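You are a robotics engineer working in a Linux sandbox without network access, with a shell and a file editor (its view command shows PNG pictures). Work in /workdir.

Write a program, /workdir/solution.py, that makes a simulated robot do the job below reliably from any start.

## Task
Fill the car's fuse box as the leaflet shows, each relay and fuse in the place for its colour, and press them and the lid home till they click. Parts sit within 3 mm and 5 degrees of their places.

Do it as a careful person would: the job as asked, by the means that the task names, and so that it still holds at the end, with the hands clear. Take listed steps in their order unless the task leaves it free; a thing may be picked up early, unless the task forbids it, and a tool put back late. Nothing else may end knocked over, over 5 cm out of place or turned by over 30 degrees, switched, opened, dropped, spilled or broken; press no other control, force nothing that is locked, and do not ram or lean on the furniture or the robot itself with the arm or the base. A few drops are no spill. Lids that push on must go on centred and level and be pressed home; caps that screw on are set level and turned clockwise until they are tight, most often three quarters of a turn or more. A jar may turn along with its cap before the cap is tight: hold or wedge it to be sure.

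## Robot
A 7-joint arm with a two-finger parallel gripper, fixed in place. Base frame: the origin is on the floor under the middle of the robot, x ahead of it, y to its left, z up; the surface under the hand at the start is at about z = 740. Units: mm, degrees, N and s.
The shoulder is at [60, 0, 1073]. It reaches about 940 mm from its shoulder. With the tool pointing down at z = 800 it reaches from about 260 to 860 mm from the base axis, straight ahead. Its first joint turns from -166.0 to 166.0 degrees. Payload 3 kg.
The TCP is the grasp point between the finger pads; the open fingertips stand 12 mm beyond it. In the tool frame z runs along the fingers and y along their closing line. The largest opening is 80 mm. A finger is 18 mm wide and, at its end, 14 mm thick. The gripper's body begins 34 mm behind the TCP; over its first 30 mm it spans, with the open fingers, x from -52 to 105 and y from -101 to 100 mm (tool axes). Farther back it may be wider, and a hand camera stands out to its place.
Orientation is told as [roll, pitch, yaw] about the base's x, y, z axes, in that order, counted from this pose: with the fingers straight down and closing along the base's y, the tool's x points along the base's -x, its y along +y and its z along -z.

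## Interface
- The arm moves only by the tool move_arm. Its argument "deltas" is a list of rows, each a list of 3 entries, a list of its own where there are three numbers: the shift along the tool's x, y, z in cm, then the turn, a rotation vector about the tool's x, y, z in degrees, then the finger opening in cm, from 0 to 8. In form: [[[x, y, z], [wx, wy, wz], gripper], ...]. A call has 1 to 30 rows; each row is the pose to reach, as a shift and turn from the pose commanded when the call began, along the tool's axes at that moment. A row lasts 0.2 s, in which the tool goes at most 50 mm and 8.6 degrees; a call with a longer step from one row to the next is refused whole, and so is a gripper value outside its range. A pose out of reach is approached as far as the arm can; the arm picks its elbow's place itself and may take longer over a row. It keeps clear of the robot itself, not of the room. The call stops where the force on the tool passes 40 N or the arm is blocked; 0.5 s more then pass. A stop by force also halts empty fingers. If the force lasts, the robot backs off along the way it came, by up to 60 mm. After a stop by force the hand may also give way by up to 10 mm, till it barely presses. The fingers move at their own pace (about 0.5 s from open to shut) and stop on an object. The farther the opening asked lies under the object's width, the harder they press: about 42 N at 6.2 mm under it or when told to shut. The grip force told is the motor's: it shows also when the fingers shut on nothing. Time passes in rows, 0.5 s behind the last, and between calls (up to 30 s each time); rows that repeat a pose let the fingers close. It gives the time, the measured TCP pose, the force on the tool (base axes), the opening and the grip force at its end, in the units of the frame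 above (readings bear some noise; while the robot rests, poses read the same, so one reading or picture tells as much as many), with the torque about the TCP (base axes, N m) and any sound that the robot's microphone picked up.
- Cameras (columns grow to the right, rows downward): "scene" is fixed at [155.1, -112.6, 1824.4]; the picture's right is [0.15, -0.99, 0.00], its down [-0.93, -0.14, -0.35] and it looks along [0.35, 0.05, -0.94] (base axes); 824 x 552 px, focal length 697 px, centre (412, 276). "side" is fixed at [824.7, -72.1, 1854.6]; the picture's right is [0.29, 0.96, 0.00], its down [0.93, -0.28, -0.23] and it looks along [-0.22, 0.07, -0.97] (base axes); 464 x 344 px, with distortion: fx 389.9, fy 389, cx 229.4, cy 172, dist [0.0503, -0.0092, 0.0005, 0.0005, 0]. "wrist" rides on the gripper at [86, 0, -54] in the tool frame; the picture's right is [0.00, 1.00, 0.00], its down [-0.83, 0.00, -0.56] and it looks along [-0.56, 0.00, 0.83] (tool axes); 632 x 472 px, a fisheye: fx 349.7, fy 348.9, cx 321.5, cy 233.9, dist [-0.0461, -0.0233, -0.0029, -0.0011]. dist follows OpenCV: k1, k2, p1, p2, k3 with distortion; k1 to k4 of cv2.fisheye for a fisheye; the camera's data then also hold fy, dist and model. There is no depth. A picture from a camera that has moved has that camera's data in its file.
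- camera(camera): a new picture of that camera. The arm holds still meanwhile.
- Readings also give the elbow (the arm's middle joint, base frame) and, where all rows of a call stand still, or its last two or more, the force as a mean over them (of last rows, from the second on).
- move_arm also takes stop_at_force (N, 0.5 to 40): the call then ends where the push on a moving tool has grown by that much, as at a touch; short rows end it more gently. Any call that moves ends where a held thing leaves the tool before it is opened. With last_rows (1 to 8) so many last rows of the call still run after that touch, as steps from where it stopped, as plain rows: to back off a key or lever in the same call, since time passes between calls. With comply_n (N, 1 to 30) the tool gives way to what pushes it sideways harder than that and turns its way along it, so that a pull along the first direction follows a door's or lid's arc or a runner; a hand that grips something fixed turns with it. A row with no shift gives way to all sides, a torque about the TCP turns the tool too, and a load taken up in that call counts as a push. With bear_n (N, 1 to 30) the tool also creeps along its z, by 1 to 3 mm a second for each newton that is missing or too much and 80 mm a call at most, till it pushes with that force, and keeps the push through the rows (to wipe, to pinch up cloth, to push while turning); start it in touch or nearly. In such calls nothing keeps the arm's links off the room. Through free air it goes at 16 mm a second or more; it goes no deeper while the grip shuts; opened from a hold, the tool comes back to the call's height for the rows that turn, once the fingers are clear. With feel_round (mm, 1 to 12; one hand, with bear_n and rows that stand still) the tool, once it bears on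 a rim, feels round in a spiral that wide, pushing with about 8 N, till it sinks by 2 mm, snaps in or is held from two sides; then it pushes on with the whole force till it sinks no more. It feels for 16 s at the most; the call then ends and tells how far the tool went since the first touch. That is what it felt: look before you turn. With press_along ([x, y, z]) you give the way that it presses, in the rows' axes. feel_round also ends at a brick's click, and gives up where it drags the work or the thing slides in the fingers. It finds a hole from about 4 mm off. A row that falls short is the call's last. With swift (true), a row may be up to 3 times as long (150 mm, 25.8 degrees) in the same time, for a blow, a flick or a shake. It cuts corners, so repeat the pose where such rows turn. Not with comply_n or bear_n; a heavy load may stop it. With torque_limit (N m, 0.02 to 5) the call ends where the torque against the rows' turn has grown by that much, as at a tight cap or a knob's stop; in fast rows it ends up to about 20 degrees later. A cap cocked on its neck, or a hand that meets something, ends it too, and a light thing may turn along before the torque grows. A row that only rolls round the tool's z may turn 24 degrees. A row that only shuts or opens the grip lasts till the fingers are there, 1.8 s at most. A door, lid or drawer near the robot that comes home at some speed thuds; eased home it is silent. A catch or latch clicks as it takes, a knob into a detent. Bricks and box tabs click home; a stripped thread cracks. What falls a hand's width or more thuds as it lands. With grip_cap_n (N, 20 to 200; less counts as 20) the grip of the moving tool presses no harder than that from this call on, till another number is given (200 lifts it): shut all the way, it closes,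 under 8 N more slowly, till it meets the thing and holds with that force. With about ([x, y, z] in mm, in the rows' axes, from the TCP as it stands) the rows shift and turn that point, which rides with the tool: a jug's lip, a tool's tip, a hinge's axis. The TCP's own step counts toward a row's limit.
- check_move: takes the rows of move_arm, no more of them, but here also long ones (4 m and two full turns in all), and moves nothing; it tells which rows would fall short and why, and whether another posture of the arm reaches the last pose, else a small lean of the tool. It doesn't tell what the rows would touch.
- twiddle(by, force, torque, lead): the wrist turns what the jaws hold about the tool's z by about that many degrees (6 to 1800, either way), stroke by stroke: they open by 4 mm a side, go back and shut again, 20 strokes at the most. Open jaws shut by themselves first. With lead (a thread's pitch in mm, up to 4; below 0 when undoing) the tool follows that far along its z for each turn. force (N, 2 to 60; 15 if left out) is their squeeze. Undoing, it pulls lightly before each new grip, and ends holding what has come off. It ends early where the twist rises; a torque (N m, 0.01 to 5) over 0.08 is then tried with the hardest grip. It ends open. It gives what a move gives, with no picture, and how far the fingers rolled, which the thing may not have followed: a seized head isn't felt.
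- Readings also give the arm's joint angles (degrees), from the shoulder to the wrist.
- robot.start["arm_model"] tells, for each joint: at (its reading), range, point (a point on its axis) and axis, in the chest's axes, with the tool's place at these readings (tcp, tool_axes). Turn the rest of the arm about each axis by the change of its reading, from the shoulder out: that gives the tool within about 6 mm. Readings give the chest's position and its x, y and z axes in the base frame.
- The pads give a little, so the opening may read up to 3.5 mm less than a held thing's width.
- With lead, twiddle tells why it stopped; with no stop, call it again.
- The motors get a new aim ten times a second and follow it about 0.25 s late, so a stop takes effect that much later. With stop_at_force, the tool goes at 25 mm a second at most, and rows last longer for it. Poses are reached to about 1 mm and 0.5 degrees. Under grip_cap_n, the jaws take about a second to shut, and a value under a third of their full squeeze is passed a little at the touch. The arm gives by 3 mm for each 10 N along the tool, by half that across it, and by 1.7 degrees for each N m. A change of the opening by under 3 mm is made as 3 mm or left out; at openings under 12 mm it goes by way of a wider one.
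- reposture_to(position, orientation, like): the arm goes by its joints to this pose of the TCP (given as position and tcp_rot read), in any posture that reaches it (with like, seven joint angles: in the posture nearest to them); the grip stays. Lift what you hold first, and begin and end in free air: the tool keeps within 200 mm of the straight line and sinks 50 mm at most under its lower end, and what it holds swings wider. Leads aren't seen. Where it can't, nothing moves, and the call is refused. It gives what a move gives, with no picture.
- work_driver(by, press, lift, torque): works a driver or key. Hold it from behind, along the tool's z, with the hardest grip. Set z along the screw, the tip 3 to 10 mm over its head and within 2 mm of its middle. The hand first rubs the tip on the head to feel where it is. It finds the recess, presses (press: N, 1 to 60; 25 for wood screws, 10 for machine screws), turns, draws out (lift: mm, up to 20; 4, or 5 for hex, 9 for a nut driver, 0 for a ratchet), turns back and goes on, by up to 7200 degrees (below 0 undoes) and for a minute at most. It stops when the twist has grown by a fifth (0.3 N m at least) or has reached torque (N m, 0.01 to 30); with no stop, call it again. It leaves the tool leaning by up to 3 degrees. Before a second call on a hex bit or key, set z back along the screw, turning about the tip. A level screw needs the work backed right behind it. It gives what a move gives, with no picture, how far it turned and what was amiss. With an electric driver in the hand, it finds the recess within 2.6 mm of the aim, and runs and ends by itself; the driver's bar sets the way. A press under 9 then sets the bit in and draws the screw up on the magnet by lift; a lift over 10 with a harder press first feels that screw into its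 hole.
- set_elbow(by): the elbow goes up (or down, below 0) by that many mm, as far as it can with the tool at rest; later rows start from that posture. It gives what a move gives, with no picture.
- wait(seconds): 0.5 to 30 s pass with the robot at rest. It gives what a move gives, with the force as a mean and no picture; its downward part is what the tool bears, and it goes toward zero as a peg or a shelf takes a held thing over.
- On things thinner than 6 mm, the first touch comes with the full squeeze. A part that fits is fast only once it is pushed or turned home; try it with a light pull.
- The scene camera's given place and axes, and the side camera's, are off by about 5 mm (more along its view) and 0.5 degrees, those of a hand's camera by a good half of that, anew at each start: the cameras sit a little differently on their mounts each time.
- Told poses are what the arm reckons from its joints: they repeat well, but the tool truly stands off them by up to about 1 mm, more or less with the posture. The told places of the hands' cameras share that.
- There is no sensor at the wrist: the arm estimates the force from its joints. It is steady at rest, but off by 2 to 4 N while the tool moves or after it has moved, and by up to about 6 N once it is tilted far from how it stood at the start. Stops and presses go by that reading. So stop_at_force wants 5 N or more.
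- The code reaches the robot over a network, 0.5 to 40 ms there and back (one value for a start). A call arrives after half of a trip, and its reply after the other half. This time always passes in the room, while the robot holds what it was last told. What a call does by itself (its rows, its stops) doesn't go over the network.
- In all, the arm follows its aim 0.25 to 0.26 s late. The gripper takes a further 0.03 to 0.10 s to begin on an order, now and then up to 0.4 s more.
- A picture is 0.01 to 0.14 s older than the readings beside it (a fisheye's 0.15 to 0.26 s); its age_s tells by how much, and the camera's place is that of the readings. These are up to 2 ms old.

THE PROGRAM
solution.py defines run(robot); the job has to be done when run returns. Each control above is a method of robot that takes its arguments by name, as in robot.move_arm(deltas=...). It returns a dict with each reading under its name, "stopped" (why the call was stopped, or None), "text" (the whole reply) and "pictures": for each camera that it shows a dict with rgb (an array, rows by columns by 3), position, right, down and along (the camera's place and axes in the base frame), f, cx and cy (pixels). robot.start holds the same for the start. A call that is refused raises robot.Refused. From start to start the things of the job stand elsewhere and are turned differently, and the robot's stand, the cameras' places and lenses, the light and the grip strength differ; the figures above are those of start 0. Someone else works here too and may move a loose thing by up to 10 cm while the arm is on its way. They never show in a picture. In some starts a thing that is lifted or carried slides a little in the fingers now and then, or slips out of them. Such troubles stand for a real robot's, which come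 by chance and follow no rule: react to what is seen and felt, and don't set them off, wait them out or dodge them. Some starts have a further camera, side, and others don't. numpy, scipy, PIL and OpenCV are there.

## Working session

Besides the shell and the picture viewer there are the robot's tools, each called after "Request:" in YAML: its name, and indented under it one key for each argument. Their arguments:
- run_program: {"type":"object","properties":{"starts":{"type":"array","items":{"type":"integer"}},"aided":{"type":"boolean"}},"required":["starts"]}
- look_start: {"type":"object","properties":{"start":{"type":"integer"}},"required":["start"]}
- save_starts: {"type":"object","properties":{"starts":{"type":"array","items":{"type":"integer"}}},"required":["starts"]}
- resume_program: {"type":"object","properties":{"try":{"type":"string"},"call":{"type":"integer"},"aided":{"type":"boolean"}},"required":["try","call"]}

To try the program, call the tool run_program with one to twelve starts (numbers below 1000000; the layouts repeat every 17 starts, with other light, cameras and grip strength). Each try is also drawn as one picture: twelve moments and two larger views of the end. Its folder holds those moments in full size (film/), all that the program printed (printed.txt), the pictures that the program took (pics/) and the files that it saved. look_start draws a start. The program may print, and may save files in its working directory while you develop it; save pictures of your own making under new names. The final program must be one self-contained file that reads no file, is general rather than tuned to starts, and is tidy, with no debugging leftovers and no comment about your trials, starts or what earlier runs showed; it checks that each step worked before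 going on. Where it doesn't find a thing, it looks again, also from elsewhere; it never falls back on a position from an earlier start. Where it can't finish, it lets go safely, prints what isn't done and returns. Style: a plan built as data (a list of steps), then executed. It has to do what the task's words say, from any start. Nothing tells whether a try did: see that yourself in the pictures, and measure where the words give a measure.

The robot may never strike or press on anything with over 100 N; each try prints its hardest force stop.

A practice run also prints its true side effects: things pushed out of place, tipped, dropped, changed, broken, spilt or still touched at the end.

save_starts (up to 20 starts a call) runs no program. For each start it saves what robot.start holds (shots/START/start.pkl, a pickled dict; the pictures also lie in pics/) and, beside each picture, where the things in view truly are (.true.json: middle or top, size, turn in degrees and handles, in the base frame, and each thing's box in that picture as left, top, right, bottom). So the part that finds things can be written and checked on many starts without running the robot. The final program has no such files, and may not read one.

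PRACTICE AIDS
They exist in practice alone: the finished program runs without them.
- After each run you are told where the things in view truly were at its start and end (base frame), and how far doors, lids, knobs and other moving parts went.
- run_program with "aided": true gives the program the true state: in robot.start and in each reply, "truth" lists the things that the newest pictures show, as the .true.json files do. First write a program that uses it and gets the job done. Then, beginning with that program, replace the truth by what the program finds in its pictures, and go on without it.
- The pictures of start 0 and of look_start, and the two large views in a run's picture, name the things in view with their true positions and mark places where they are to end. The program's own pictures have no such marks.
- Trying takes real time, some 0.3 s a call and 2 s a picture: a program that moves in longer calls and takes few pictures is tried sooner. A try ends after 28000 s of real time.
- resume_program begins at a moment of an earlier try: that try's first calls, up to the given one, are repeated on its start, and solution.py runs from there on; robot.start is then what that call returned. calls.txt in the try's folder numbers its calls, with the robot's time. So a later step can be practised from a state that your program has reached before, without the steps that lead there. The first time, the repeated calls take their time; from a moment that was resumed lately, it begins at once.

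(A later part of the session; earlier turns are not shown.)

```bash
cd /workdir; cat src/30_camera.py src/40_fit.py src/45_things.py
```

```text
# ---------------------------------------------------------------- pictures

CAMERA_ON_HAND = np.array([86.0, 0.0, -54.0])


def hand_blocks(opening):
    """The fingers and the gripper's body as blocks in the tool frame."""
    fingers = [block((width, thickness, length), y=side * (opening / 2 + inset + thickness / 2), z=z)
               for side in (-1, 1)
               for width, thickness, length, inset, z in ((18, 14, 17, 0, -5), (20, 20, 13, 0, -18),
                                                          (21, 25, 16, 1.5, -34))]
    return fingers + [block((64, 202, 70), z=-104)]


class View:
    """A picture with its camera model."""

    def __init__(self, picture, hand=None, opening=80.0):
        self.rgb = np.ascontiguousarray(picture["rgb"])
        self.told = Pose(np.array(picture["position"], float),
                         np.array([picture["right"], picture["down"], picture["along"]], float).T)
        self.camera = self.told
        self.focal = np.array([picture["f"], picture.get("fy", picture["f"])])
        self.centre = np.array([picture["cx"], picture["cy"]])
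        self.fisheye = picture["dist"] if picture.get("model") == "fisheye" else None
        self.hand = hand
        self.opening = opening
        self.smooth = cv2.GaussianBlur(self.rgb.astype(np.float32), (0, 0), 0.7)
        self.clear = self._clear_pixels()

    def _clear_pixels(self):
        """Pixels that show the room rather than the hand or the rim of the lens."""
        height, width = self.rgb.shape[:2]
        clear = np.ones((height // 4, width // 4), np.uint8)
        if self.hand is not None:
            rays = self.ray(np.dstack(np.meshgrid(np.arange(width // 4), np.arange(height // 4))) * 4 + 1.5)
            clear[rays @ self.camera.R[:, 2] < 0.56] = 0
            eye = self.hand.inverse().apply(self.camera.p)
            for low, high in hand_blocks(self.opening):
                clear[np.isfinite(entry(eye, rays @ self.hand.R, low - 3, high + 3))] = 0
        clear[[0, -1]] = clear[:, [0, -1]] = 0
        return cv2.resize(clear, (width, height), interpolation=cv2.INTER_NEAREST)

    def project(self, points, camera=None):
        camera = camera or self.camera
        q = (points - camera.p) @ camera.R
        radius = np.hypot(q[..., 0], q[..., 1]) + 1e-9
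        if self.fisheye is None:
            scale = 1 / np.maximum(q[..., 2], 1e-3)
        else:
            angle = np.minimum(np.arctan2(radius, q[..., 2]), 1.35)
            k, square = self.fisheye, angle * angle
            scale = angle * (1 + square * (k[0] + square * (k[1] + square * (k[2] + square * k[3])))) / radius
        return q[..., :2] * scale[..., None] * self.focal + self.centre

    def ray(self, pixels):
        """Unit directions in the base frame that these pixels look along."""
        q = (np.asarray(pixels, float) - self.centre) / self.focal
        radius = norm(q) + 1e-9
        if self.fisheye is None:
            angle = np.arctan(radius)
        else:
            angles = np.linspace(0, 1.35, 400)
            angle = np.interp(radius, angles * np.polyval(np.append(self.fisheye[::-1], 1), angles ** 2), angles)
        across = q * (np.sin(angle) / radius)[..., None]
        return np.concatenate([across, np.cos(angle)[..., None]], axis=-1) @ self.camera.R.T

    def on_level(self, pixels, z):
        ray = self.ray(pixels)
        return self.camera.p + ray * ((z - self.camera.p[2]) / np.minimum(ray[..., 2], -1e-3))[..., None]


def sample(image, pixels):
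    """Values of an image at fractional pixels of any shape; zero outside it."""
    flat = pixels.reshape(-1, 2).astype(np.float32)
    width = min(len(flat), 4096)
    padded = np.resize(flat, (-(-len(flat) // width), width, 2))
    values = cv2.remap(image, padded, None, cv2.INTER_LINEAR)
    return values.reshape((-1,) + image.shape[2:])[:len(flat)].reshape(pixels.shape[:-1] + image.shape[2:])
# ---------------------------------------------------------------- fitting shapes to edges

class Shape:
    """A rigid thing as blocks and flat markings, with points along its edges."""

    def __init__(self, blocks, marks=(), step=4.0, opaque=None, holes=()):
        self.blocks = blocks
        self.holes = np.array(holes, float).reshape(-1, 3)
        self.opaque = blocks if opaque is None else opaque
        edges = []
        for owner, (low, high) in enumerate(list(blocks) + list(marks)):
            flat = high[2] == low[2]
            for axis in range(2 if flat else 3):
                a, b = [k for k in range(3) if k != axis]
                for side_a, side_b in product((-1, 1), (1,) if flat else (-1, 1)):
                    length = high[axis] - low[axis]
                    count = int(round((length - 2) / step)) if length > 3.5 else 0
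                    for along in (np.arange(count) + 0.5) / max(count, 1) * (length - 2) + 1:
                        point = np.empty(3)
                        point[axis] = low[axis] + along
                        point[a], point[b] = (high if side_a > 0 else low)[a], (high if side_b > 0 else low)[b]
                        faces = np.eye(3)[[a, b]] * [[side_a], [side_b]]
                        edges.append((point, np.eye(3)[axis], faces[[1, 1]] if flat else faces, owner))
        self.points, self.tangents, self.faces, self.owner = (np.array(column) for column in zip(*edges))

    def visible(self, eye):
        """Which edge points an eye at this place in the shape's own frame sees."""
        rays = eye - self.points
        facing = np.einsum("nfk,nk->nf", self.faces, unit(rays))
        seen = facing.max(axis=1) > 0.05
        for low, high in self.opaque:
            seen &= ~np.isfinite(entry(self.points, rays, low + 0.2, high - 0.2))
        return seen


def find_edges(view, pixels, normals, span):
    """Offset along each normal to the best edge within span pixels, and how clear that edge is."""
    offsets = np.arange(-span - 1, span + 1.01, 0.5)
    sideways = normals[:, ::-1] * [1, -1]
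    spots = (pixels[:, None, None] + offsets[:, None, None] * normals[:, None, None]
             + np.array([-1.5, 0, 1.5])[:, None] * sideways[:, None, None])
    profile = sample(view.smooth, spots).mean(axis=2)
    slope = norm(profile[:, 2:] - profile[:, :-2])
    contrast = slope / (norm(profile[:, 1:-1]) + 60)
    before, middle, after, offsets = slope[:, :-2], slope[:, 1:-1], slope[:, 2:], offsets[2:-2]
    clarity = (1 - np.exp(-contrast[:, 1:-1] / 0.04)) * ((middle >= before) & (middle > after))
    best = np.argmax(clarity * np.exp(-0.5 * (offsets / (0.7 * span)) ** 2), axis=1)
    pick = np.arange(len(pixels)), best
    shift = (after - before)[pick] / (4 * np.maximum((2 * middle - before - after)[pick], 1e-3))
    return offsets[best] + np.clip(shift, -0.25, 0.25), clarity[pick]


@dataclass
class Match:
    """Edge points of a shape paired with the edges found for them in one picture."""
    view: View
    index: np.ndarray
    points: np.ndarray
    targets: np.ndarray
    normals: np.ndarray
    clarity: np.ndarray
    scale: np.ndarray

    def misses(self, pose, camera=None):
        return dot(self.view.project(pose.apply(self.points), camera) - self.targets, self.normals)


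def match_edges(shape, pose, view, span, obstacles=()):
    """Pair the visible edge points with edges of the picture up to span millimetres away."""
    index = np.flatnonzero(shape.visible(pose.inverse().apply(view.camera.p)))
    points = pose.apply(shape.points[index])
    pixels = view.project(points)
    along = view.project(points + shape.tangents[index] @ pose.R.T) - pixels
    scale = view.focal[0] / norm(points - view.camera.p)
    keep = (sample(view.clear, pixels) > 0) & (norm(along) > 0.35 * scale) if len(index) else index
    for thing in obstacles:
        keep &= ~thing.hides(points, view.camera.p)
    if np.sum(keep) < 4:
        return None
    index, pixels, scale, normals = index[keep], pixels[keep], scale[keep], unit(along[keep][:, ::-1] * [1, -1])
    offsets, clarity = find_edges(view, pixels, normals, np.ceil(max(2.0, span * np.median(scale))))
    return Match(view, index, shape.points[index], pixels + offsets[:, None] * normals, normals, clarity, scale)


def nudged(pose, change):
    return Pose(pose.p + change[:3], spin(change[3:6]) @ pose.R)


def solve(misses, weights, freedom, softness, rounds=4):
    """Robust least squares for a change whose entries are expected to be of the size of freedom."""
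    free = np.flatnonzero(freedom)
    change, base = np.zeros(len(freedom)), misses(np.zeros(len(freedom)))
    jacobian = np.stack([(misses(0.05 * np.eye(len(freedom))[k]) - base) / 0.05 for k in free], axis=1)
    for _ in range(rounds):
        rest = base + jacobian @ change[free]
        weighted = jacobian.T * (weights / (1 + (rest / softness) ** 2) ** 2)
        change[free] = -np.linalg.solve(weighted @ jacobian + np.diag(freedom[free] ** -2.0), weighted @ base)
    return change


ON_TABLE = np.array([3.0, 3.0, 0, 0, 0, 2.0])
ANYHOW = np.array([2.0, 2.0, 2.0, 5.0, 5.0, 5.0])


def fit_shape(shape, pose, views, freedom, spans=(5, 3, 2, 1.2), obstacles=()):
    """Refine a pose on the edges in some views; also gives the share of edges that were found."""
    quality = 0.0
    for span in spans:
        matches = [m for m in (match_edges(shape, pose, view, span, obstacles) for view in views) if m]
        if not matches:
            return pose, 0.0
        clarity = np.concatenate([m.clarity for m in matches])
        softness = np.concatenate([np.maximum(0.9, 0.7 * span * m.scale) for m in matches])
        pose = nudged(pose, solve(lambda c: np.concatenate([m.misses(nudged(pose, c)) for m in matches]),
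                                  clarity, freedom, softness))
        rest = np.concatenate([m.misses(pose) / np.maximum(0.7, 0.5 * m.scale) for m in matches])
        quality = np.sum(clarity * np.exp(-0.5 * rest ** 2)) / (len(rest) + 10)
    return pose, quality


def fit_mount(things, views, mount, spans=(7, 5, 3.5, 2.5, 1.8, 1.2)):
    """How the hand camera sits off its told place, from things that stand on the table."""
    freedom = np.concatenate([[1, 1, 1, 0.2, 0.2, 0.2]] + [ON_TABLE] * len(things))
    for span in spans:
        matches = [(k, m) for k, thing in enumerate(things) for view in views
                   if (m := match_edges(thing.shape, thing.pose, view, span))]

        def misses(change):
            trial = nudged(mount, change)
            poses = [nudged(thing.pose, change[6 * k + 6:]) for k, thing in enumerate(things)]
            return np.concatenate([m.misses(poses[k], m.view.told @ trial) for k, m in matches])

        best = solve(misses, np.concatenate([m.clarity for _, m in matches]), freedom,
                     np.concatenate([np.maximum(0.9, 0.7 * span * m.scale) for _, m in matches]))
        mount = nudged(mount, best)
        for k, thing in enumerate(things):
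            thing.pose = nudged(thing.pose, best[6 * k + 6:])
        for view in views:
            view.camera = view.told @ mount
    return mount
# ---------------------------------------------------------------- the things of the job

BOX_TOP = TABLE + 50
RELAY_POCKETS = [(34.0 * k, 32.0) for k in np.arange(5) - 2]
FUSE_POCKETS = [(21.0 * k, -24.0) for k in np.arange(8) - 3.5]
RELAY_SLOTS = [(50.0 * k, -75.0) for k in range(-2, 3)]
FUSE_SLOTS = list(product((-60.0, -20.0, 20.0, 60.0), (-30.0, 30.0)))

BOX = Shape([block((185, 110, 20), z=30), block((197, 122, 13), z=17), block((250, 165, 17)),
             block((241, 28, 4), z=17)],
            [block((21.6, 29.6, 0), x, y, 50) for x, y in RELAY_POCKETS]
            + [block((10.5, 30.5, 0), x, y, 50) for x, y in FUSE_POCKETS], step=5,
            holes=[(x, y, 34) for x, y in RELAY_POCKETS] + [(x, y, 32.3) for x, y in FUSE_POCKETS])
FUSE_STAND = Shape([block((170, 120, 15), z=8), block((180, 130, 8))], step=5,
                   holes=[(x, y, 10.3) for x, y in FUSE_SLOTS])
RELAY_STAND = Shape([block((236, 44, 13), y=-75, z=8), block((245, 210, 8))],
                    [block((10.8, 22.4, 0), x, y, 21) for x, y in RELAY_SLOTS], step=5,
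                    holes=[(x, y, 10) for x, y in RELAY_SLOTS])
LID_HEIGHT = 47.5
HANDLE = block((59.5, 13.7, 17), z=LID_HEIGHT)
LID = Shape([HANDLE, block((191, 117, LID_HEIGHT))], opaque=[HANDLE])
THINGS = [("box", BOX, 0.4), ("fuse stand", FUSE_STAND, 0.4), ("relay stand", RELAY_STAND, 0.3), ("lid", LID, 0.2)]


class Item:
    """Anything with a shape and a pose."""

    def hides(self, points, eye):
        back = self.pose.inverse()
        points, hidden = back.apply(points), False
        for low, high in self.shape.opaque:
            hidden |= entry(points, back.apply(eye) - points, low + 0.7, high - 0.7) < 1
        return hidden


@dataclass(eq=False)
class Thing(Item):
    name: str
    shape: Shape
    pose: Pose

    @property
    def blocks(self):
        return self.shape.blocks


class Kind:
    """A fuse or a relay. Its frame lies in the body's middle: x across, y along, z toward the head."""

    def __init__(self, name, body, pins, pin_size, seat):
        self.name = name
        self.half = np.array(body) / 2
        self.tip = self.half[2] + pin_size[2]
        self.seat = seat + self.tip
        pin_blocks = [block(pin_size, x, y, -self.tip) for x, y in pins]
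        self.look = self.half - [0.35, 0.18, 0.18]
        self.shape = Shape([(-self.look, self.look)] + pin_blocks, step=2.2, opaque=[(-self.look, self.look)])
        self.prongs = np.min([low for low, _ in pin_blocks], 0), np.max([high for _, high in pin_blocks], 0)
        self.corners = np.vstack([corners(-self.half, self.half), corners(*self.prongs)])
        self.pins = [((x, y + side * pin_size[1] / 2, -self.half[2] - pin_size[2] * share), 2, pin_size[2] / 3)
                     for x, y in pins for side in (-1, 1) for share in (0.25, 0.5, 0.75)]
        self.pins += [((x, y, -self.tip), 1, pin_size[1]) for x, y in pins]


FUSE = Kind("fuse", (8.9, 29, 21.7), [(0, -8.2), (0, 8.2)], (0.4, 8.2, 12.7), seat=772.3)
RELAY = Kind("relay", (20, 28, 26), list(product((-3.8, 3.8), (-7.9, 7.9))), (0.4, 5, 11), seat=774)


@dataclass(eq=False)
class Part(Item):
    kind: Kind
    colour: str
    pose: Pose = None
    score: float = 0.0

    @property
    def name(self):
        return f"{self.colour} {self.kind.name}"

    @property
    def shape(self):
        return self.kind.shape

    @property
    def blocks(self):
        return [(-self.kind.half, self.kind.half), self.kind.prongs]


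# Each colour as a stretch in the plane of log(red / green) and log(blue / green), both taken
# relative to the table's wood, with the range of its log brightness.
COLOURS = {
    "blue": ((-0.27, 0.57), (-0.8, 0.9), 0.13, (-1.3, 1.0)),
    "green": ((-0.42, -0.03), (-1.05, -0.5), 0.16, (-1.8, 1.0)),
    "yellow": ((0.03, -0.55), (0.1, -1.7), 0.13, (-1.5, 1.0)),
    "orange": ((0.4, -0.4), (0.58, -1.5), 0.11, (-1.0, 1.0)),
    "red": ((0.6, 0.1), (1.4, -0.05), 0.18, (-1.5, 1.0)),
    "white": ((-0.1, 0.24), (-0.02, 0.16), 0.07, (0.0, 1.0)),
    "black": ((-0.12, 0.26), (0.1, -0.02), 0.1, (-3.0, -0.55)),
}


def tones(rgb, wood, span):
    """Chroma and log brightness of a picture, relative to the table's wood within span pixels."""
    logs = np.log(rgb / wood + 0.03).astype(np.float32)
    chroma, brightness = logs[..., [0, 2]] - logs[..., 1:2], logs.mean(axis=-1)
    wooden = np.exp(2 * np.minimum(brightness, 0.3) - 0.5 * dot(chroma, chroma) / 0.12 ** 2)
    light = cv2.blur(wooden * brightness, (span, span)) / (cv2.blur(wooden, (span, span)) + 0.01)
    return chroma, brightness - light


def likeness(tone, colour):
    """From 0 to 1: how much these tones look like the colour."""
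    (chroma, brightness), (start, end, width, (darkest, brightest)) = tone, COLOURS[colour]
    stretch, offset = np.subtract(end, start, dtype=np.float32), chroma - np.float32(start)
    rest = offset - np.clip(offset @ stretch / (stretch @ stretch), 0, 1)[..., None] * stretch
    excess = np.maximum(0, np.maximum(darkest - brightness, brightness - brightest))
    return np.exp(-0.5 * (dot(rest, rest) / width ** 2 + (excess / 0.15) ** 2))
```

```bash
cd /workdir; cat src/50_parts.py src/55_survey.py
```

```text
# ---------------------------------------------------------------- the pose of a part

PATCH, PATCH_PIXEL = 128, 0.7
SURE, CREDIBLE, DOUBTFUL = 0.45, 0.3, 0.2
RANDOM = np.random.default_rng(0)
QUARTER_TURNS = np.array([R for R in Rotation.create_group("O").as_matrix().round()
                          if R[np.argmax(np.abs(R[:, 0])), 0] > 0])


def ground(points, things):
    """Height of the table or of the things on it under these points."""
    height = np.full(points.shape[:-1], TABLE)
    for thing in things:
        local = thing.pose.inverse().apply(points)
        for low, high in thing.shape.blocks:
            inside = np.all((local[..., :2] > low[:2] + 1.5) & (local[..., :2] < high[:2] - 1.5), axis=-1)
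            height = np.where(inside, np.maximum(height, thing.pose.p[2] + high[2]), height)
    return height


class Patch:
    """The surroundings of a spot in one picture, as maps of edge directions and of colour borders."""

    def __init__(self, view, spot, colour, wood, obstacles):
        along = unit(spot - view.camera.p)
        right = unit(np.cross(view.camera.R[:, 1], along))
        self.camera = Pose(view.camera.p, np.stack([right, np.cross(along, right), along], axis=1))
        distance = norm(spot - view.camera.p)
        self.focal = distance / PATCH_PIXEL
        steps = (np.arange(PATCH) - (PATCH - 1) / 2) * PATCH_PIXEL
        points = spot + np.dstack(np.meshgrid(steps, steps)) @ self.camera.R[:, :2].T
        pixels = view.project(points)
        clear = sample(view.clear, pixels) > 0
        for thing in obstacles:
            hidden = thing.hides(points[::4, ::4] - 14 * along, view.camera.p)
            clear &= ~np.repeat(np.repeat(hidden, 4, axis=0), 4, axis=1)
        self.share = clear[44:-44, 44:-44].mean()
        self.weight = min(1.0, 300 / distance)
        rgb = cv2.GaussianBlur(sample(view.smooth, pixels), (0, 0), 0.8)
        logs = np.log(rgb + 25)
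        gx, gy = (cv2.Sobel(logs, -1, dx, 1 - dx, scale=1 / 8) for dx in (1, 0))
        xx, yy, xy = dot(gx, gx), dot(gy, gy), dot(gx, gy)
        energy = xx + yy
        peak = 0.5 * energy + 0.5 * cv2.dilate(energy, np.ones((5, 5))) + 0.035 ** 2
        self.like = likeness(tones(rgb, wood, PATCH), colour)
        like = cv2.GaussianBlur(np.minimum(1, 1.5 * self.like), (0, 0), 1.0)
        borders = [cv2.Sobel(like, -1, dx, 1 - dx, scale=3 / 8) for dx in (1, 0)]
        sharp = (np.dstack([(xx - yy) / peak, 2 * xy / peak] + borders) * clear[..., None]).astype(np.float32)
        self.maps = {0: sharp, 1: 1.4 * cv2.GaussianBlur(sharp, (0, 0), 1.5),
                     2: 2.2 * cv2.GaussianBlur(sharp, (0, 0), 3.2)}

    def tint(self, points):
        seen = self.camera.inverse().apply(points)
        return sample(self.like, self.focal * seen[:, :2] / seen[:, 2:] + (PATCH - 1) / 2).mean()

    def score(self, kind, poses, blur):
        """Length of the part's edges, in mm, that the picture bears out for each pose."""
        seen = self.camera.inverse() @ poses
        eye = unit(-np.einsum("hij,hi->hj", seen.R, seen.p))
        axes = seen.R[:, :2] - seen.p[:, :2, None] / seen.p[:, 2, None, None] * seen.R[:, 2:]
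        length = np.hypot(axes[:, 0], axes[:, 1]) + 1e-6
        nx, ny = -axes[:, 1] / length, axes[:, 0] / length
        doubled = np.stack([nx * nx - ny * ny, 2 * nx * ny], axis=-1) * length[..., None]

        points, weights = [], []
        for axis, side_a, side_b in product(range(3), (-1, 1), (-1, 1)):
            a, b = (axis + 1) % 3, (axis + 2) % 3
            middle = np.zeros(3)
            middle[a], middle[b] = side_a * kind.look[a], side_b * kind.look[b]
            points += [middle + share * kind.half[axis] * np.eye(3)[axis] for share in (-0.75, -0.25, 0.25, 0.75)]
            front_a, front_b = side_a * eye[:, a] > 0, side_b * eye[:, b] > 0
            rim, ridge = front_a ^ front_b, np.minimum(side_a * eye[:, a], side_b * eye[:, b]) > 0.15
            inward = -np.sign((axes[:, 0] @ middle) * nx[:, axis] + (axes[:, 1] @ middle) * ny[:, axis])
            border = np.stack([nx[:, axis], ny[:, axis]], axis=-1) * (inward * rim * length[:, axis])[:, None]
            weights.append(np.hstack([doubled[:, axis] * (rim + 0.5 * ridge)[:, None], border]) * kind.half[axis] / 2)
        pins, pin_axes, pin_lengths = (np.array(column) for column in zip(*kind.pins))
        local = np.vstack([np.vstack([points, pins]).T, np.ones(len(points) + len(pins))]).astype(np.float32)
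        matrices = np.concatenate([seen.R, seen.p[..., None]], axis=2).astype(np.float32)
        q = (matrices.reshape(-1, 4) @ local).reshape(len(eye), 3, -1)
        depth = np.float32(self.focal) / q[:, 2]
        values = cv2.remap(self.maps[blur], q[:, 0] * depth + np.float32((PATCH - 1) / 2),
                           q[:, 1] * depth + np.float32((PATCH - 1) / 2), cv2.INTER_LINEAR)
        body = np.einsum("hekc,ehc->h", values[:, :48].reshape(-1, 12, 4, 4), np.float32(weights))
        run = (-kind.half[2] - pins[:, 2]) / np.where(np.abs(eye[:, 2:]) < 1e-3, 1e-3, eye[:, 2:])
        shown = ((np.abs(pins[:, 0] + run * eye[:, :1]) > kind.half[0])
                 | (np.abs(pins[:, 1] + run * eye[:, 1:2]) > kind.half[1]))
        prongs = dot(values[:, 48:, :2], doubled[:, pin_axes]) * shown * np.abs(eye[:, :1]) ** 0.5
        return body + prongs @ pin_lengths * min(1.0, 18 / len(pins))


class PartSearch:
    """Searches the pictures for the pose of one part near a spot."""

    def __init__(self, kind, colour, spot, views, wood, things):
        self.kind, self.colour, self.spot, self.wood = kind, colour, spot, wood
        self.things = [thing for thing in things if norm((thing.pose.p - spot)[:2]) < 220]
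        self.slots = [thing.pose @ Pose(hole + kind.tip * UP, np.eye(3)) for thing in self.things
                      for hole in thing.shape.holes if norm((thing.pose.apply(hole) - spot)[:2]) < 18]
        usable = [view for view in views if sample(view.clear, view.project(spot[None]))[0]]
        usable.sort(key=lambda view: norm(view.camera.p - spot))
        self.views, self.patches = [], []
        for view in usable:
            if len(self.views) < 6 and (patch := Patch(view, spot, colour, wood, self.things)).share > 0.6:
                self.views.append(view)
                self.patches.append(patch)

    def evidence(self, poses, blur=0):
        total = sum(patch.weight * patch.score(self.kind, poses, blur) for patch in self.patches)
        return total / sum(patch.weight for patch in self.patches)

    def hover(self, poses):
        """How far each pose is above resting on the ground; upright pins may be down in a slot."""
        points = poses.apply(self.kind.corners)
        below = ground(points, self.things)
        hover = np.min(points[..., 2] - below, axis=-1)
        plugged = (poses.R[..., 2, 2] > 0.95) & (below.max(axis=-1) > TABLE + 20) & (hover < 0)
        return np.where(plugged, np.minimum(0, hover + 18), hover)

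    def score(self, poses, blur=0):
        hover = self.hover(poses)
        return (self.evidence(poses, blur) - 4 * np.clip(-hover - 1.5, 0, 6) - 3 * np.clip(hover - 1.5, 0, 8)
                - 10 * (poses.R[:, 2, 2] < -0.9))

    def guesses(self, count):
        """Random poses of the part at rest, most of them on a broad face."""
        faces = np.array([turn("y", 90), turn("x", 90), np.eye(3), turn("x", 180)])
        lean = RANDOM.normal(size=(count, 3)) * [1, 1, 0] * RANDOM.choice([0, 10, 25], (count, 1))
        R = (turn("z", RANDOM.uniform(0, 360, count)) @ spin(lean)
             @ faces[RANDOM.choice(4, count, p=[0.7, 0.15, 0.1, 0.05])])
        poses = Pose(self.spot + RANDOM.normal(size=(count, 3)) * [3, 3, 0], R)
        poses.p[:, 2] = TABLE
        poses = poses.shifted(-self.hover(poses)[:, None] * UP)
        for k, slot in enumerate(self.slots):
            poses.p[k], poses.R[k] = slot.p, slot.R
        return poses

    def climb(self, poses, blur, rounds, spread, tries=12):
        """Improve each pose by random steps; gives them with the best first."""
        count = len(poses.p)
        for size in spread * 0.8 ** np.arange(rounds):
            steps = RANDOM.normal(size=(count, tries, 6)) * size * RANDOM.choice([0.4, 1.0], (count, tries, 1))
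            steps[:, 0] = 0
            trials = Pose((poses.p[:, None] + steps[..., :3]).reshape(-1, 3),
                          spin(3.5 * steps[..., 3:].reshape(-1, 3)) @ np.repeat(poses.R, tries, axis=0))
            scores = self.score(trials, blur).reshape(count, tries)
            poses = trials[np.arange(count) * tries + scores.argmax(axis=1)]
        return poses[np.argsort(-scores.max(axis=1))]

    def polish(self, pose):
        """Fit the edges closely, with the fit's quality; a part that seems to be level is taken to be so."""
        pose, quality = fit_shape(self.kind.shape, pose, self.views, ANYHOW, (2, 1.2), self.things)
        upward = np.argmax(np.abs(pose.R[2]))
        tilt = np.cross(pose.R[:, upward] * np.sign(pose.R[2, upward]), UP)
        if norm(tilt) < 0.2:
            flat = Pose(pose.p, spin(np.degrees(np.arcsin(norm(tilt))) * unit(tilt)) @ pose.R)
            drop = self.hover(flat)
            freedom = ON_TABLE + [0, 0, 2 * (flat.R[2, 2] > 0.9), 0, 0, 0]
            flat, flat_quality = fit_shape(self.kind.shape, flat.shifted(-drop * UP), self.views, freedom,
                                           (2, 1.2), self.things)
            if abs(drop) < 3.5 and flat_quality > 0.92 * quality:
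                return flat, flat_quality
        return pose, quality

    def rate(self, pose):
        """From 0 to about 0.7: how well outline and colour bear out the part at rest in this pose."""
        inner = pose.apply(0.55 * corners(-self.kind.half, self.kind.half))
        tint = np.mean([patch.tint(inner) for patch in self.patches])
        outline = self.evidence(pose[None])[0] / (7 * self.kind.half.sum())
        resting = np.interp(self.hover(pose[None])[0], [-8, -3, 3, 10], [0, 1, 1, 0.55])
        return outline * min(1.0, 0.35 + 1.3 * tint) * resting

    def anyhow(self):
        """The likeliest pose among all that the part can take here."""
        poses = self.guesses(3000)
        poses = self.climb(poses[np.argsort(-self.score(poses, 2))[:50]], 2, 4, 2.0)
        poses = self.climb(poses[:16], 1, 5, 1.3)[:6]
        poses = Pose(np.vstack([poses.p, np.repeat(poses.p[:1], len(QUARTER_TURNS), axis=0)]),
                     np.vstack([poses.R, poses.R[0] @ QUARTER_TURNS]))
        return self.climb(self.climb(poses, 1, 4, 1.2)[:8], 0, 6, 0.7, tries=20)[0]

    def best(self):
        """The likeliest pose and its rating."""
        if not self.views:
            return None, 0.0
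        pose = self.anyhow()
        return self.polish(pose)[0], self.rate(pose)

    def track(self, expected):
        """The pose in close pictures, where shadows hide colours, and the quality of its fit."""
        if not self.views:
            return expected, 0.0
        nearby = self.climb(self.climb(expected[None][[0] * 4], 1, 3, 1.0), 0, 5, 0.7)[0]
        fits = [self.polish(pose) for pose in (expected, nearby, self.anyhow())]
        poses = stack([pose for pose, _ in fits])
        merit = (self.score(poses) / (7 * self.kind.half.sum()) + [quality for _, quality in fits]) + [0.06, 0.04, 0]
        return fits[np.argmax(merit)]
# ---------------------------------------------------------------- finding things on the table

class Grid:
    """Square cells over a part of the table."""

    def __init__(self, middle, radius, cell):
        self.cell = cell
        steps = np.arange(-radius, radius + cell / 2, cell)
        self.origin = np.array(middle[:2]) - radius
        self.places = np.dstack(np.meshgrid(steps + middle[0], steps + middle[1]))

    def at(self, z):
        return np.dstack([self.places, np.full(self.places.shape[:2], z)])

    def cells(self, points):
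        return (points[..., :2] - self.origin) / self.cell

    def picture(self, view, z):
        """The picture laid out on the level z, and how much weight each of its cells deserves."""
        points = self.at(z)
        pixels, offset = view.project(points), view.camera.p - points
        return sample(view.smooth, pixels), sample(view.clear, pixels) * np.float32(offset[..., 2] / norm(offset) ** 3)

    def footprint(self, thing, margin):
        local = thing.pose.inverse().apply(self.at(thing.pose.p[2]))[..., :2]
        return np.any([np.all((local > low[:2] - margin) & (local < high[:2] + margin), axis=-1)
                       for low, high in thing.shape.blocks], axis=0)


def peaks(scores, count, spacing):
    """Rows and columns of the highest local maxima."""
    rows, columns = np.nonzero((scores == ndimage.maximum_filter(scores, spacing)) & (scores > 0))
    order = np.argsort(-scores[rows, columns])[:count]
    return list(zip(rows[order], columns[order]))


def edge_field(grid, views, z):
    """Edge directions on the level z as complex numbers of twice their angle."""
    total, weights = 0, 1e-9
    for view in views:
        rgb, weight = grid.picture(view, z)
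        weight = cv2.erode(weight, np.ones((3, 3)))
        gx, gy = (cv2.Sobel(np.log(rgb + 25), -1, dx, 1 - dx, scale=1 / 8) for dx in (1, 0))
        xx, yy, xy = dot(gx, gx), dot(gy, gy), dot(gx, gy)
        total, weights = total + weight * (yy - xx - 2j * xy) / (xx + yy + 0.08 ** 2), weights + weight
    return np.complex64(total / (weights + 0.15 * np.max(weights)))


def colour_map(grid, views, z, wood, colours):
    """For each colour, how much each cell looks like it on the level z, over all the pictures."""
    totals, weights = {colour: 0 for colour in colours}, 1e-12
    for view in views:
        rgb, weight = grid.picture(view, z)
        tone, weight = tones(rgb, wood, 41), np.sqrt(weight)
        totals = {colour: total + weight * likeness(tone, colour) for colour, total in totals.items()}
        weights = weights + weight
    return {colour: total / weights for colour, total in totals.items()}


def search_shape(shape, views, middle, radius, others=(), wood=None):
    """The pose of a large thing whose middle is within radius of this place, and the quality of the fit."""
    top = LID_HEIGHT if shape is LID else shape.points[:, 2].max()
    outline = (shape.points[:, 2] > top - 0.5) & (shape.tangents[:, 2] == 0)
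    points, tangents = shape.points[outline], shape.tangents[outline]
    grid = Grid(middle, radius + 140, 3.5)
    field = ndimage.gaussian_filter(edge_field(grid, views, TABLE + top + 6 * (shape is LID)), 0.7)
    size = [fft.next_fast_len(n) for n in field.shape]
    spectrum = fft.fft2(field, size)
    best, best_yaw = np.zeros(field.shape), np.zeros(field.shape)
    for yaw in np.arange(0, 180 if shape in (LID, FUSE_STAND) else 360, 3.0):
        columns, rows = np.rint(points @ turn("z", yaw)[:2].T / grid.cell).astype(int).T
        template = np.zeros(size, np.complex64)
        np.add.at(template, (rows, columns), np.exp(2j * np.radians(heading(tangents) + yaw)))
        scores = fft.ifft2(spectrum * np.conj(fft.fft2(template))).real[:field.shape[0], :field.shape[1]]
        best_yaw[scores > best] = yaw
        best = np.maximum(best, scores)
    best[norm(grid.places - middle[:2]) > radius] = 0
    if shape is LID:
        best *= ndimage.uniform_filter(colour_map(grid, views, TABLE + top + 15, wood, ["black"])["black"], 3)
    for thing in others:
        if shape is not LID or thing.shape is not RELAY_STAND:
            best[grid.footprint(thing, 20)] = 0
    found = []
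    for cell in peaks(best, 4, 5):
        for flip, lift in product((0, 180) if shape is BOX else (0,), (0, 8) if shape is LID else (0,)):
            guess = flat_pose(*grid.places[cell], best_yaw[cell] + flip, TABLE + lift)
            found.append(fit_shape(shape, guess, views, ANYHOW if shape is LID else ON_TABLE, (8, 5, 3, 2, 1.5), others))
    return max(found, key=lambda fit: fit[1], default=(None, 0.0))


def wood_colour(views, middle):
    """The colour of the table top, which fills most of the surroundings of this place."""
    grid = Grid(middle, 330, 20)
    pictures = [grid.picture(view, TABLE) for view in views]
    return np.median(np.vstack([rgb[weight > 0] for rgb, weight in pictures]), axis=0)


class Surroundings:
    """The table's outline and the height of whatever stands on it besides the things of the job."""

    def __init__(self, views, wood, things):
        self.grid = grid = Grid(things[0].pose.p, 800, 4.0)
        bare, blue, seen = (np.zeros(grid.places.shape[:2]) for _ in range(3))
        for view in views:
            rgb, weight = grid.picture(view, TABLE)
            chroma, brightness = tones(rgb, wood, 201)
            shade = (chroma[..., 0] - chroma[..., 1]) / 2
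            tint = chroma[..., 0] + 0.6 * chroma[..., 1]
            weight = np.sqrt(weight)
            bare += weight * (np.abs(tint) < 0.065) * (shade > -0.075) * (shade < 0.16) * (brightness > -0.8)
            blue += weight * (shade < -0.27)
            seen += weight
        free = ndimage.binary_opening(bare > 0.3 * seen, iterations=2)
        for thing in things:
            free |= grid.footprint(thing, 30 if thing.shape is LID else 14)
        labels, _ = ndimage.label(free)
        free = labels == np.bincount(labels[free]).argmax()
        (x, y), sides, yaw = cv2.minAreaRect(np.float32(grid.places[free]))
        self.table, self.half = flat_pose(x, y, yaw), np.array(sides) / 2
        base = self.table.inverse().apply(SHOULDER)[:2]
        across = np.argmax(np.abs(base) - self.half)
        before = self.table.inverse().apply(grid.at(TABLE))[..., across] * np.sign(base[across]) > self.half[across] - 40
        self.taken = ndimage.binary_opening(~free & ~before, ndimage.generate_binary_structure(2, 2), iterations=6)
        self.taken = ndimage.binary_dilation(self.taken, iterations=5, mask=~free & ~before)
        inward = ndimage.distance_transform_edt(self.taken) * grid.cell
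        cloth = ndimage.binary_opening(blue > 0.5 * seen, iterations=3)
        near_cloth = ndimage.distance_transform_edt(~cloth) * grid.cell < 90
        self.heights = np.float32(self.taken * np.where(near_cloth, np.minimum(120, 18 + 1.3 * inward),
                                                        np.minimum(290, 20 + 4 * inward)))

    def height(self, points):
        return TABLE + sample(self.heights, self.grid.cells(points))

    def inside(self, points):
        """How far these points are within the table's edge."""
        return np.min(self.half - np.abs(self.table.inverse().apply(points)[..., :2]), axis=-1)


def colour_spots(colours, views, middle, radius, wood, things, around):
    """For each colour the places where a part of it may be, the likeliest first."""
    grid = Grid(middle, radius, 3.0)
    floor = ground(grid.at(TABLE), things)
    allowed = (around.height(grid.at(TABLE)) < TABLE + 35) & (around.inside(grid.at(TABLE)) > 0)
    dark = np.any([grid.footprint(thing, 0) for thing in things if thing.shape in (BOX, LID)], axis=0)
    found = {colour: [] for colour in colours}
    for z in (TABLE + 11, TABLE + 34, TABLE + 57):
        resting = allowed & (z > floor) & (z < floor + 28)
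        for colour, likely in colour_map(grid, views, z, wood, colours).items():
            contrast = (ndimage.uniform_filter(likely, 5) - 0.9 * ndimage.uniform_filter(likely, 19)) * resting
            if colour == "black":
                contrast[dark] *= 0.3
            found[colour] += [(contrast[cell], np.append(grid.places[cell], z)) for cell in peaks(contrast, 16, 7)]
    slots = [(0.15, slot) for thing in things if thing.shape is RELAY_STAND
             for slot in thing.pose.apply(thing.shape.holes + RELAY.tip * UP) if norm((slot - middle)[:2]) < radius]
    spots = {colour: [] for colour in colours}
    for colour, chosen in spots.items():
        for contrast, spot in sorted(found[colour] + slots * (colour in ("white", "black")), key=lambda s: -s[0]):
            if contrast > 0.06 and all(norm(spot - other) > 17 for other in chosen):
                chosen.append(spot)
    return spots


def find_parts(wanted, known, views, middle, radius, wood, things, around):
    """Give the wanted parts the poses of the best fits in the pictures that no known part accounts for."""
    spots = colour_spots({part.colour for part in wanted}, views, middle, radius, wood, things, around)
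    sites, chosen = [], {}
    for rank, colour in product(range(22), spots):
        settled = [chosen[part] for part in wanted if part in chosen and chosen[part].score > SURE]
        if rank >= len(spots[colour]) or all(part in chosen and chosen[part] in settled
                                             for part in wanted if part.colour == colour):
            continue
        spot = spots[colour][rank]
        if any(norm(spot - part.pose.p) < 15 for part in known + settled):
            continue
        for kind in {part.kind for part in wanted if part.colour == colour}:
            fit = Part(kind, colour, *PartSearch(kind, colour, spot, views, wood, things).best())
            if fit.score > DOUBTFUL and all(norm(fit.pose.p - part.pose.p) > 12 for part in known):
                site = next((site for site in sites if norm(site[0].pose.p - fit.pose.p) < 16), None)
                sites.append([fit]) if site is None else site.append(fit)
        table = [[max(site, key=lambda fit: fit.score * (fit.name == part.name)) for site in sites] for part in wanted]
        scores = np.array([[fit.score * (fit.name == part.name) for fit in row] for part, row in zip(wanted, table)])
        chosen = {wanted[i]: table[i][j] for i, j in zip(*optimize.linear_sum_assignment(-scores)) if scores[i, j]}
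    for part, fit in chosen.items():
        part.pose, part.score = fit.pose, fit.score
```

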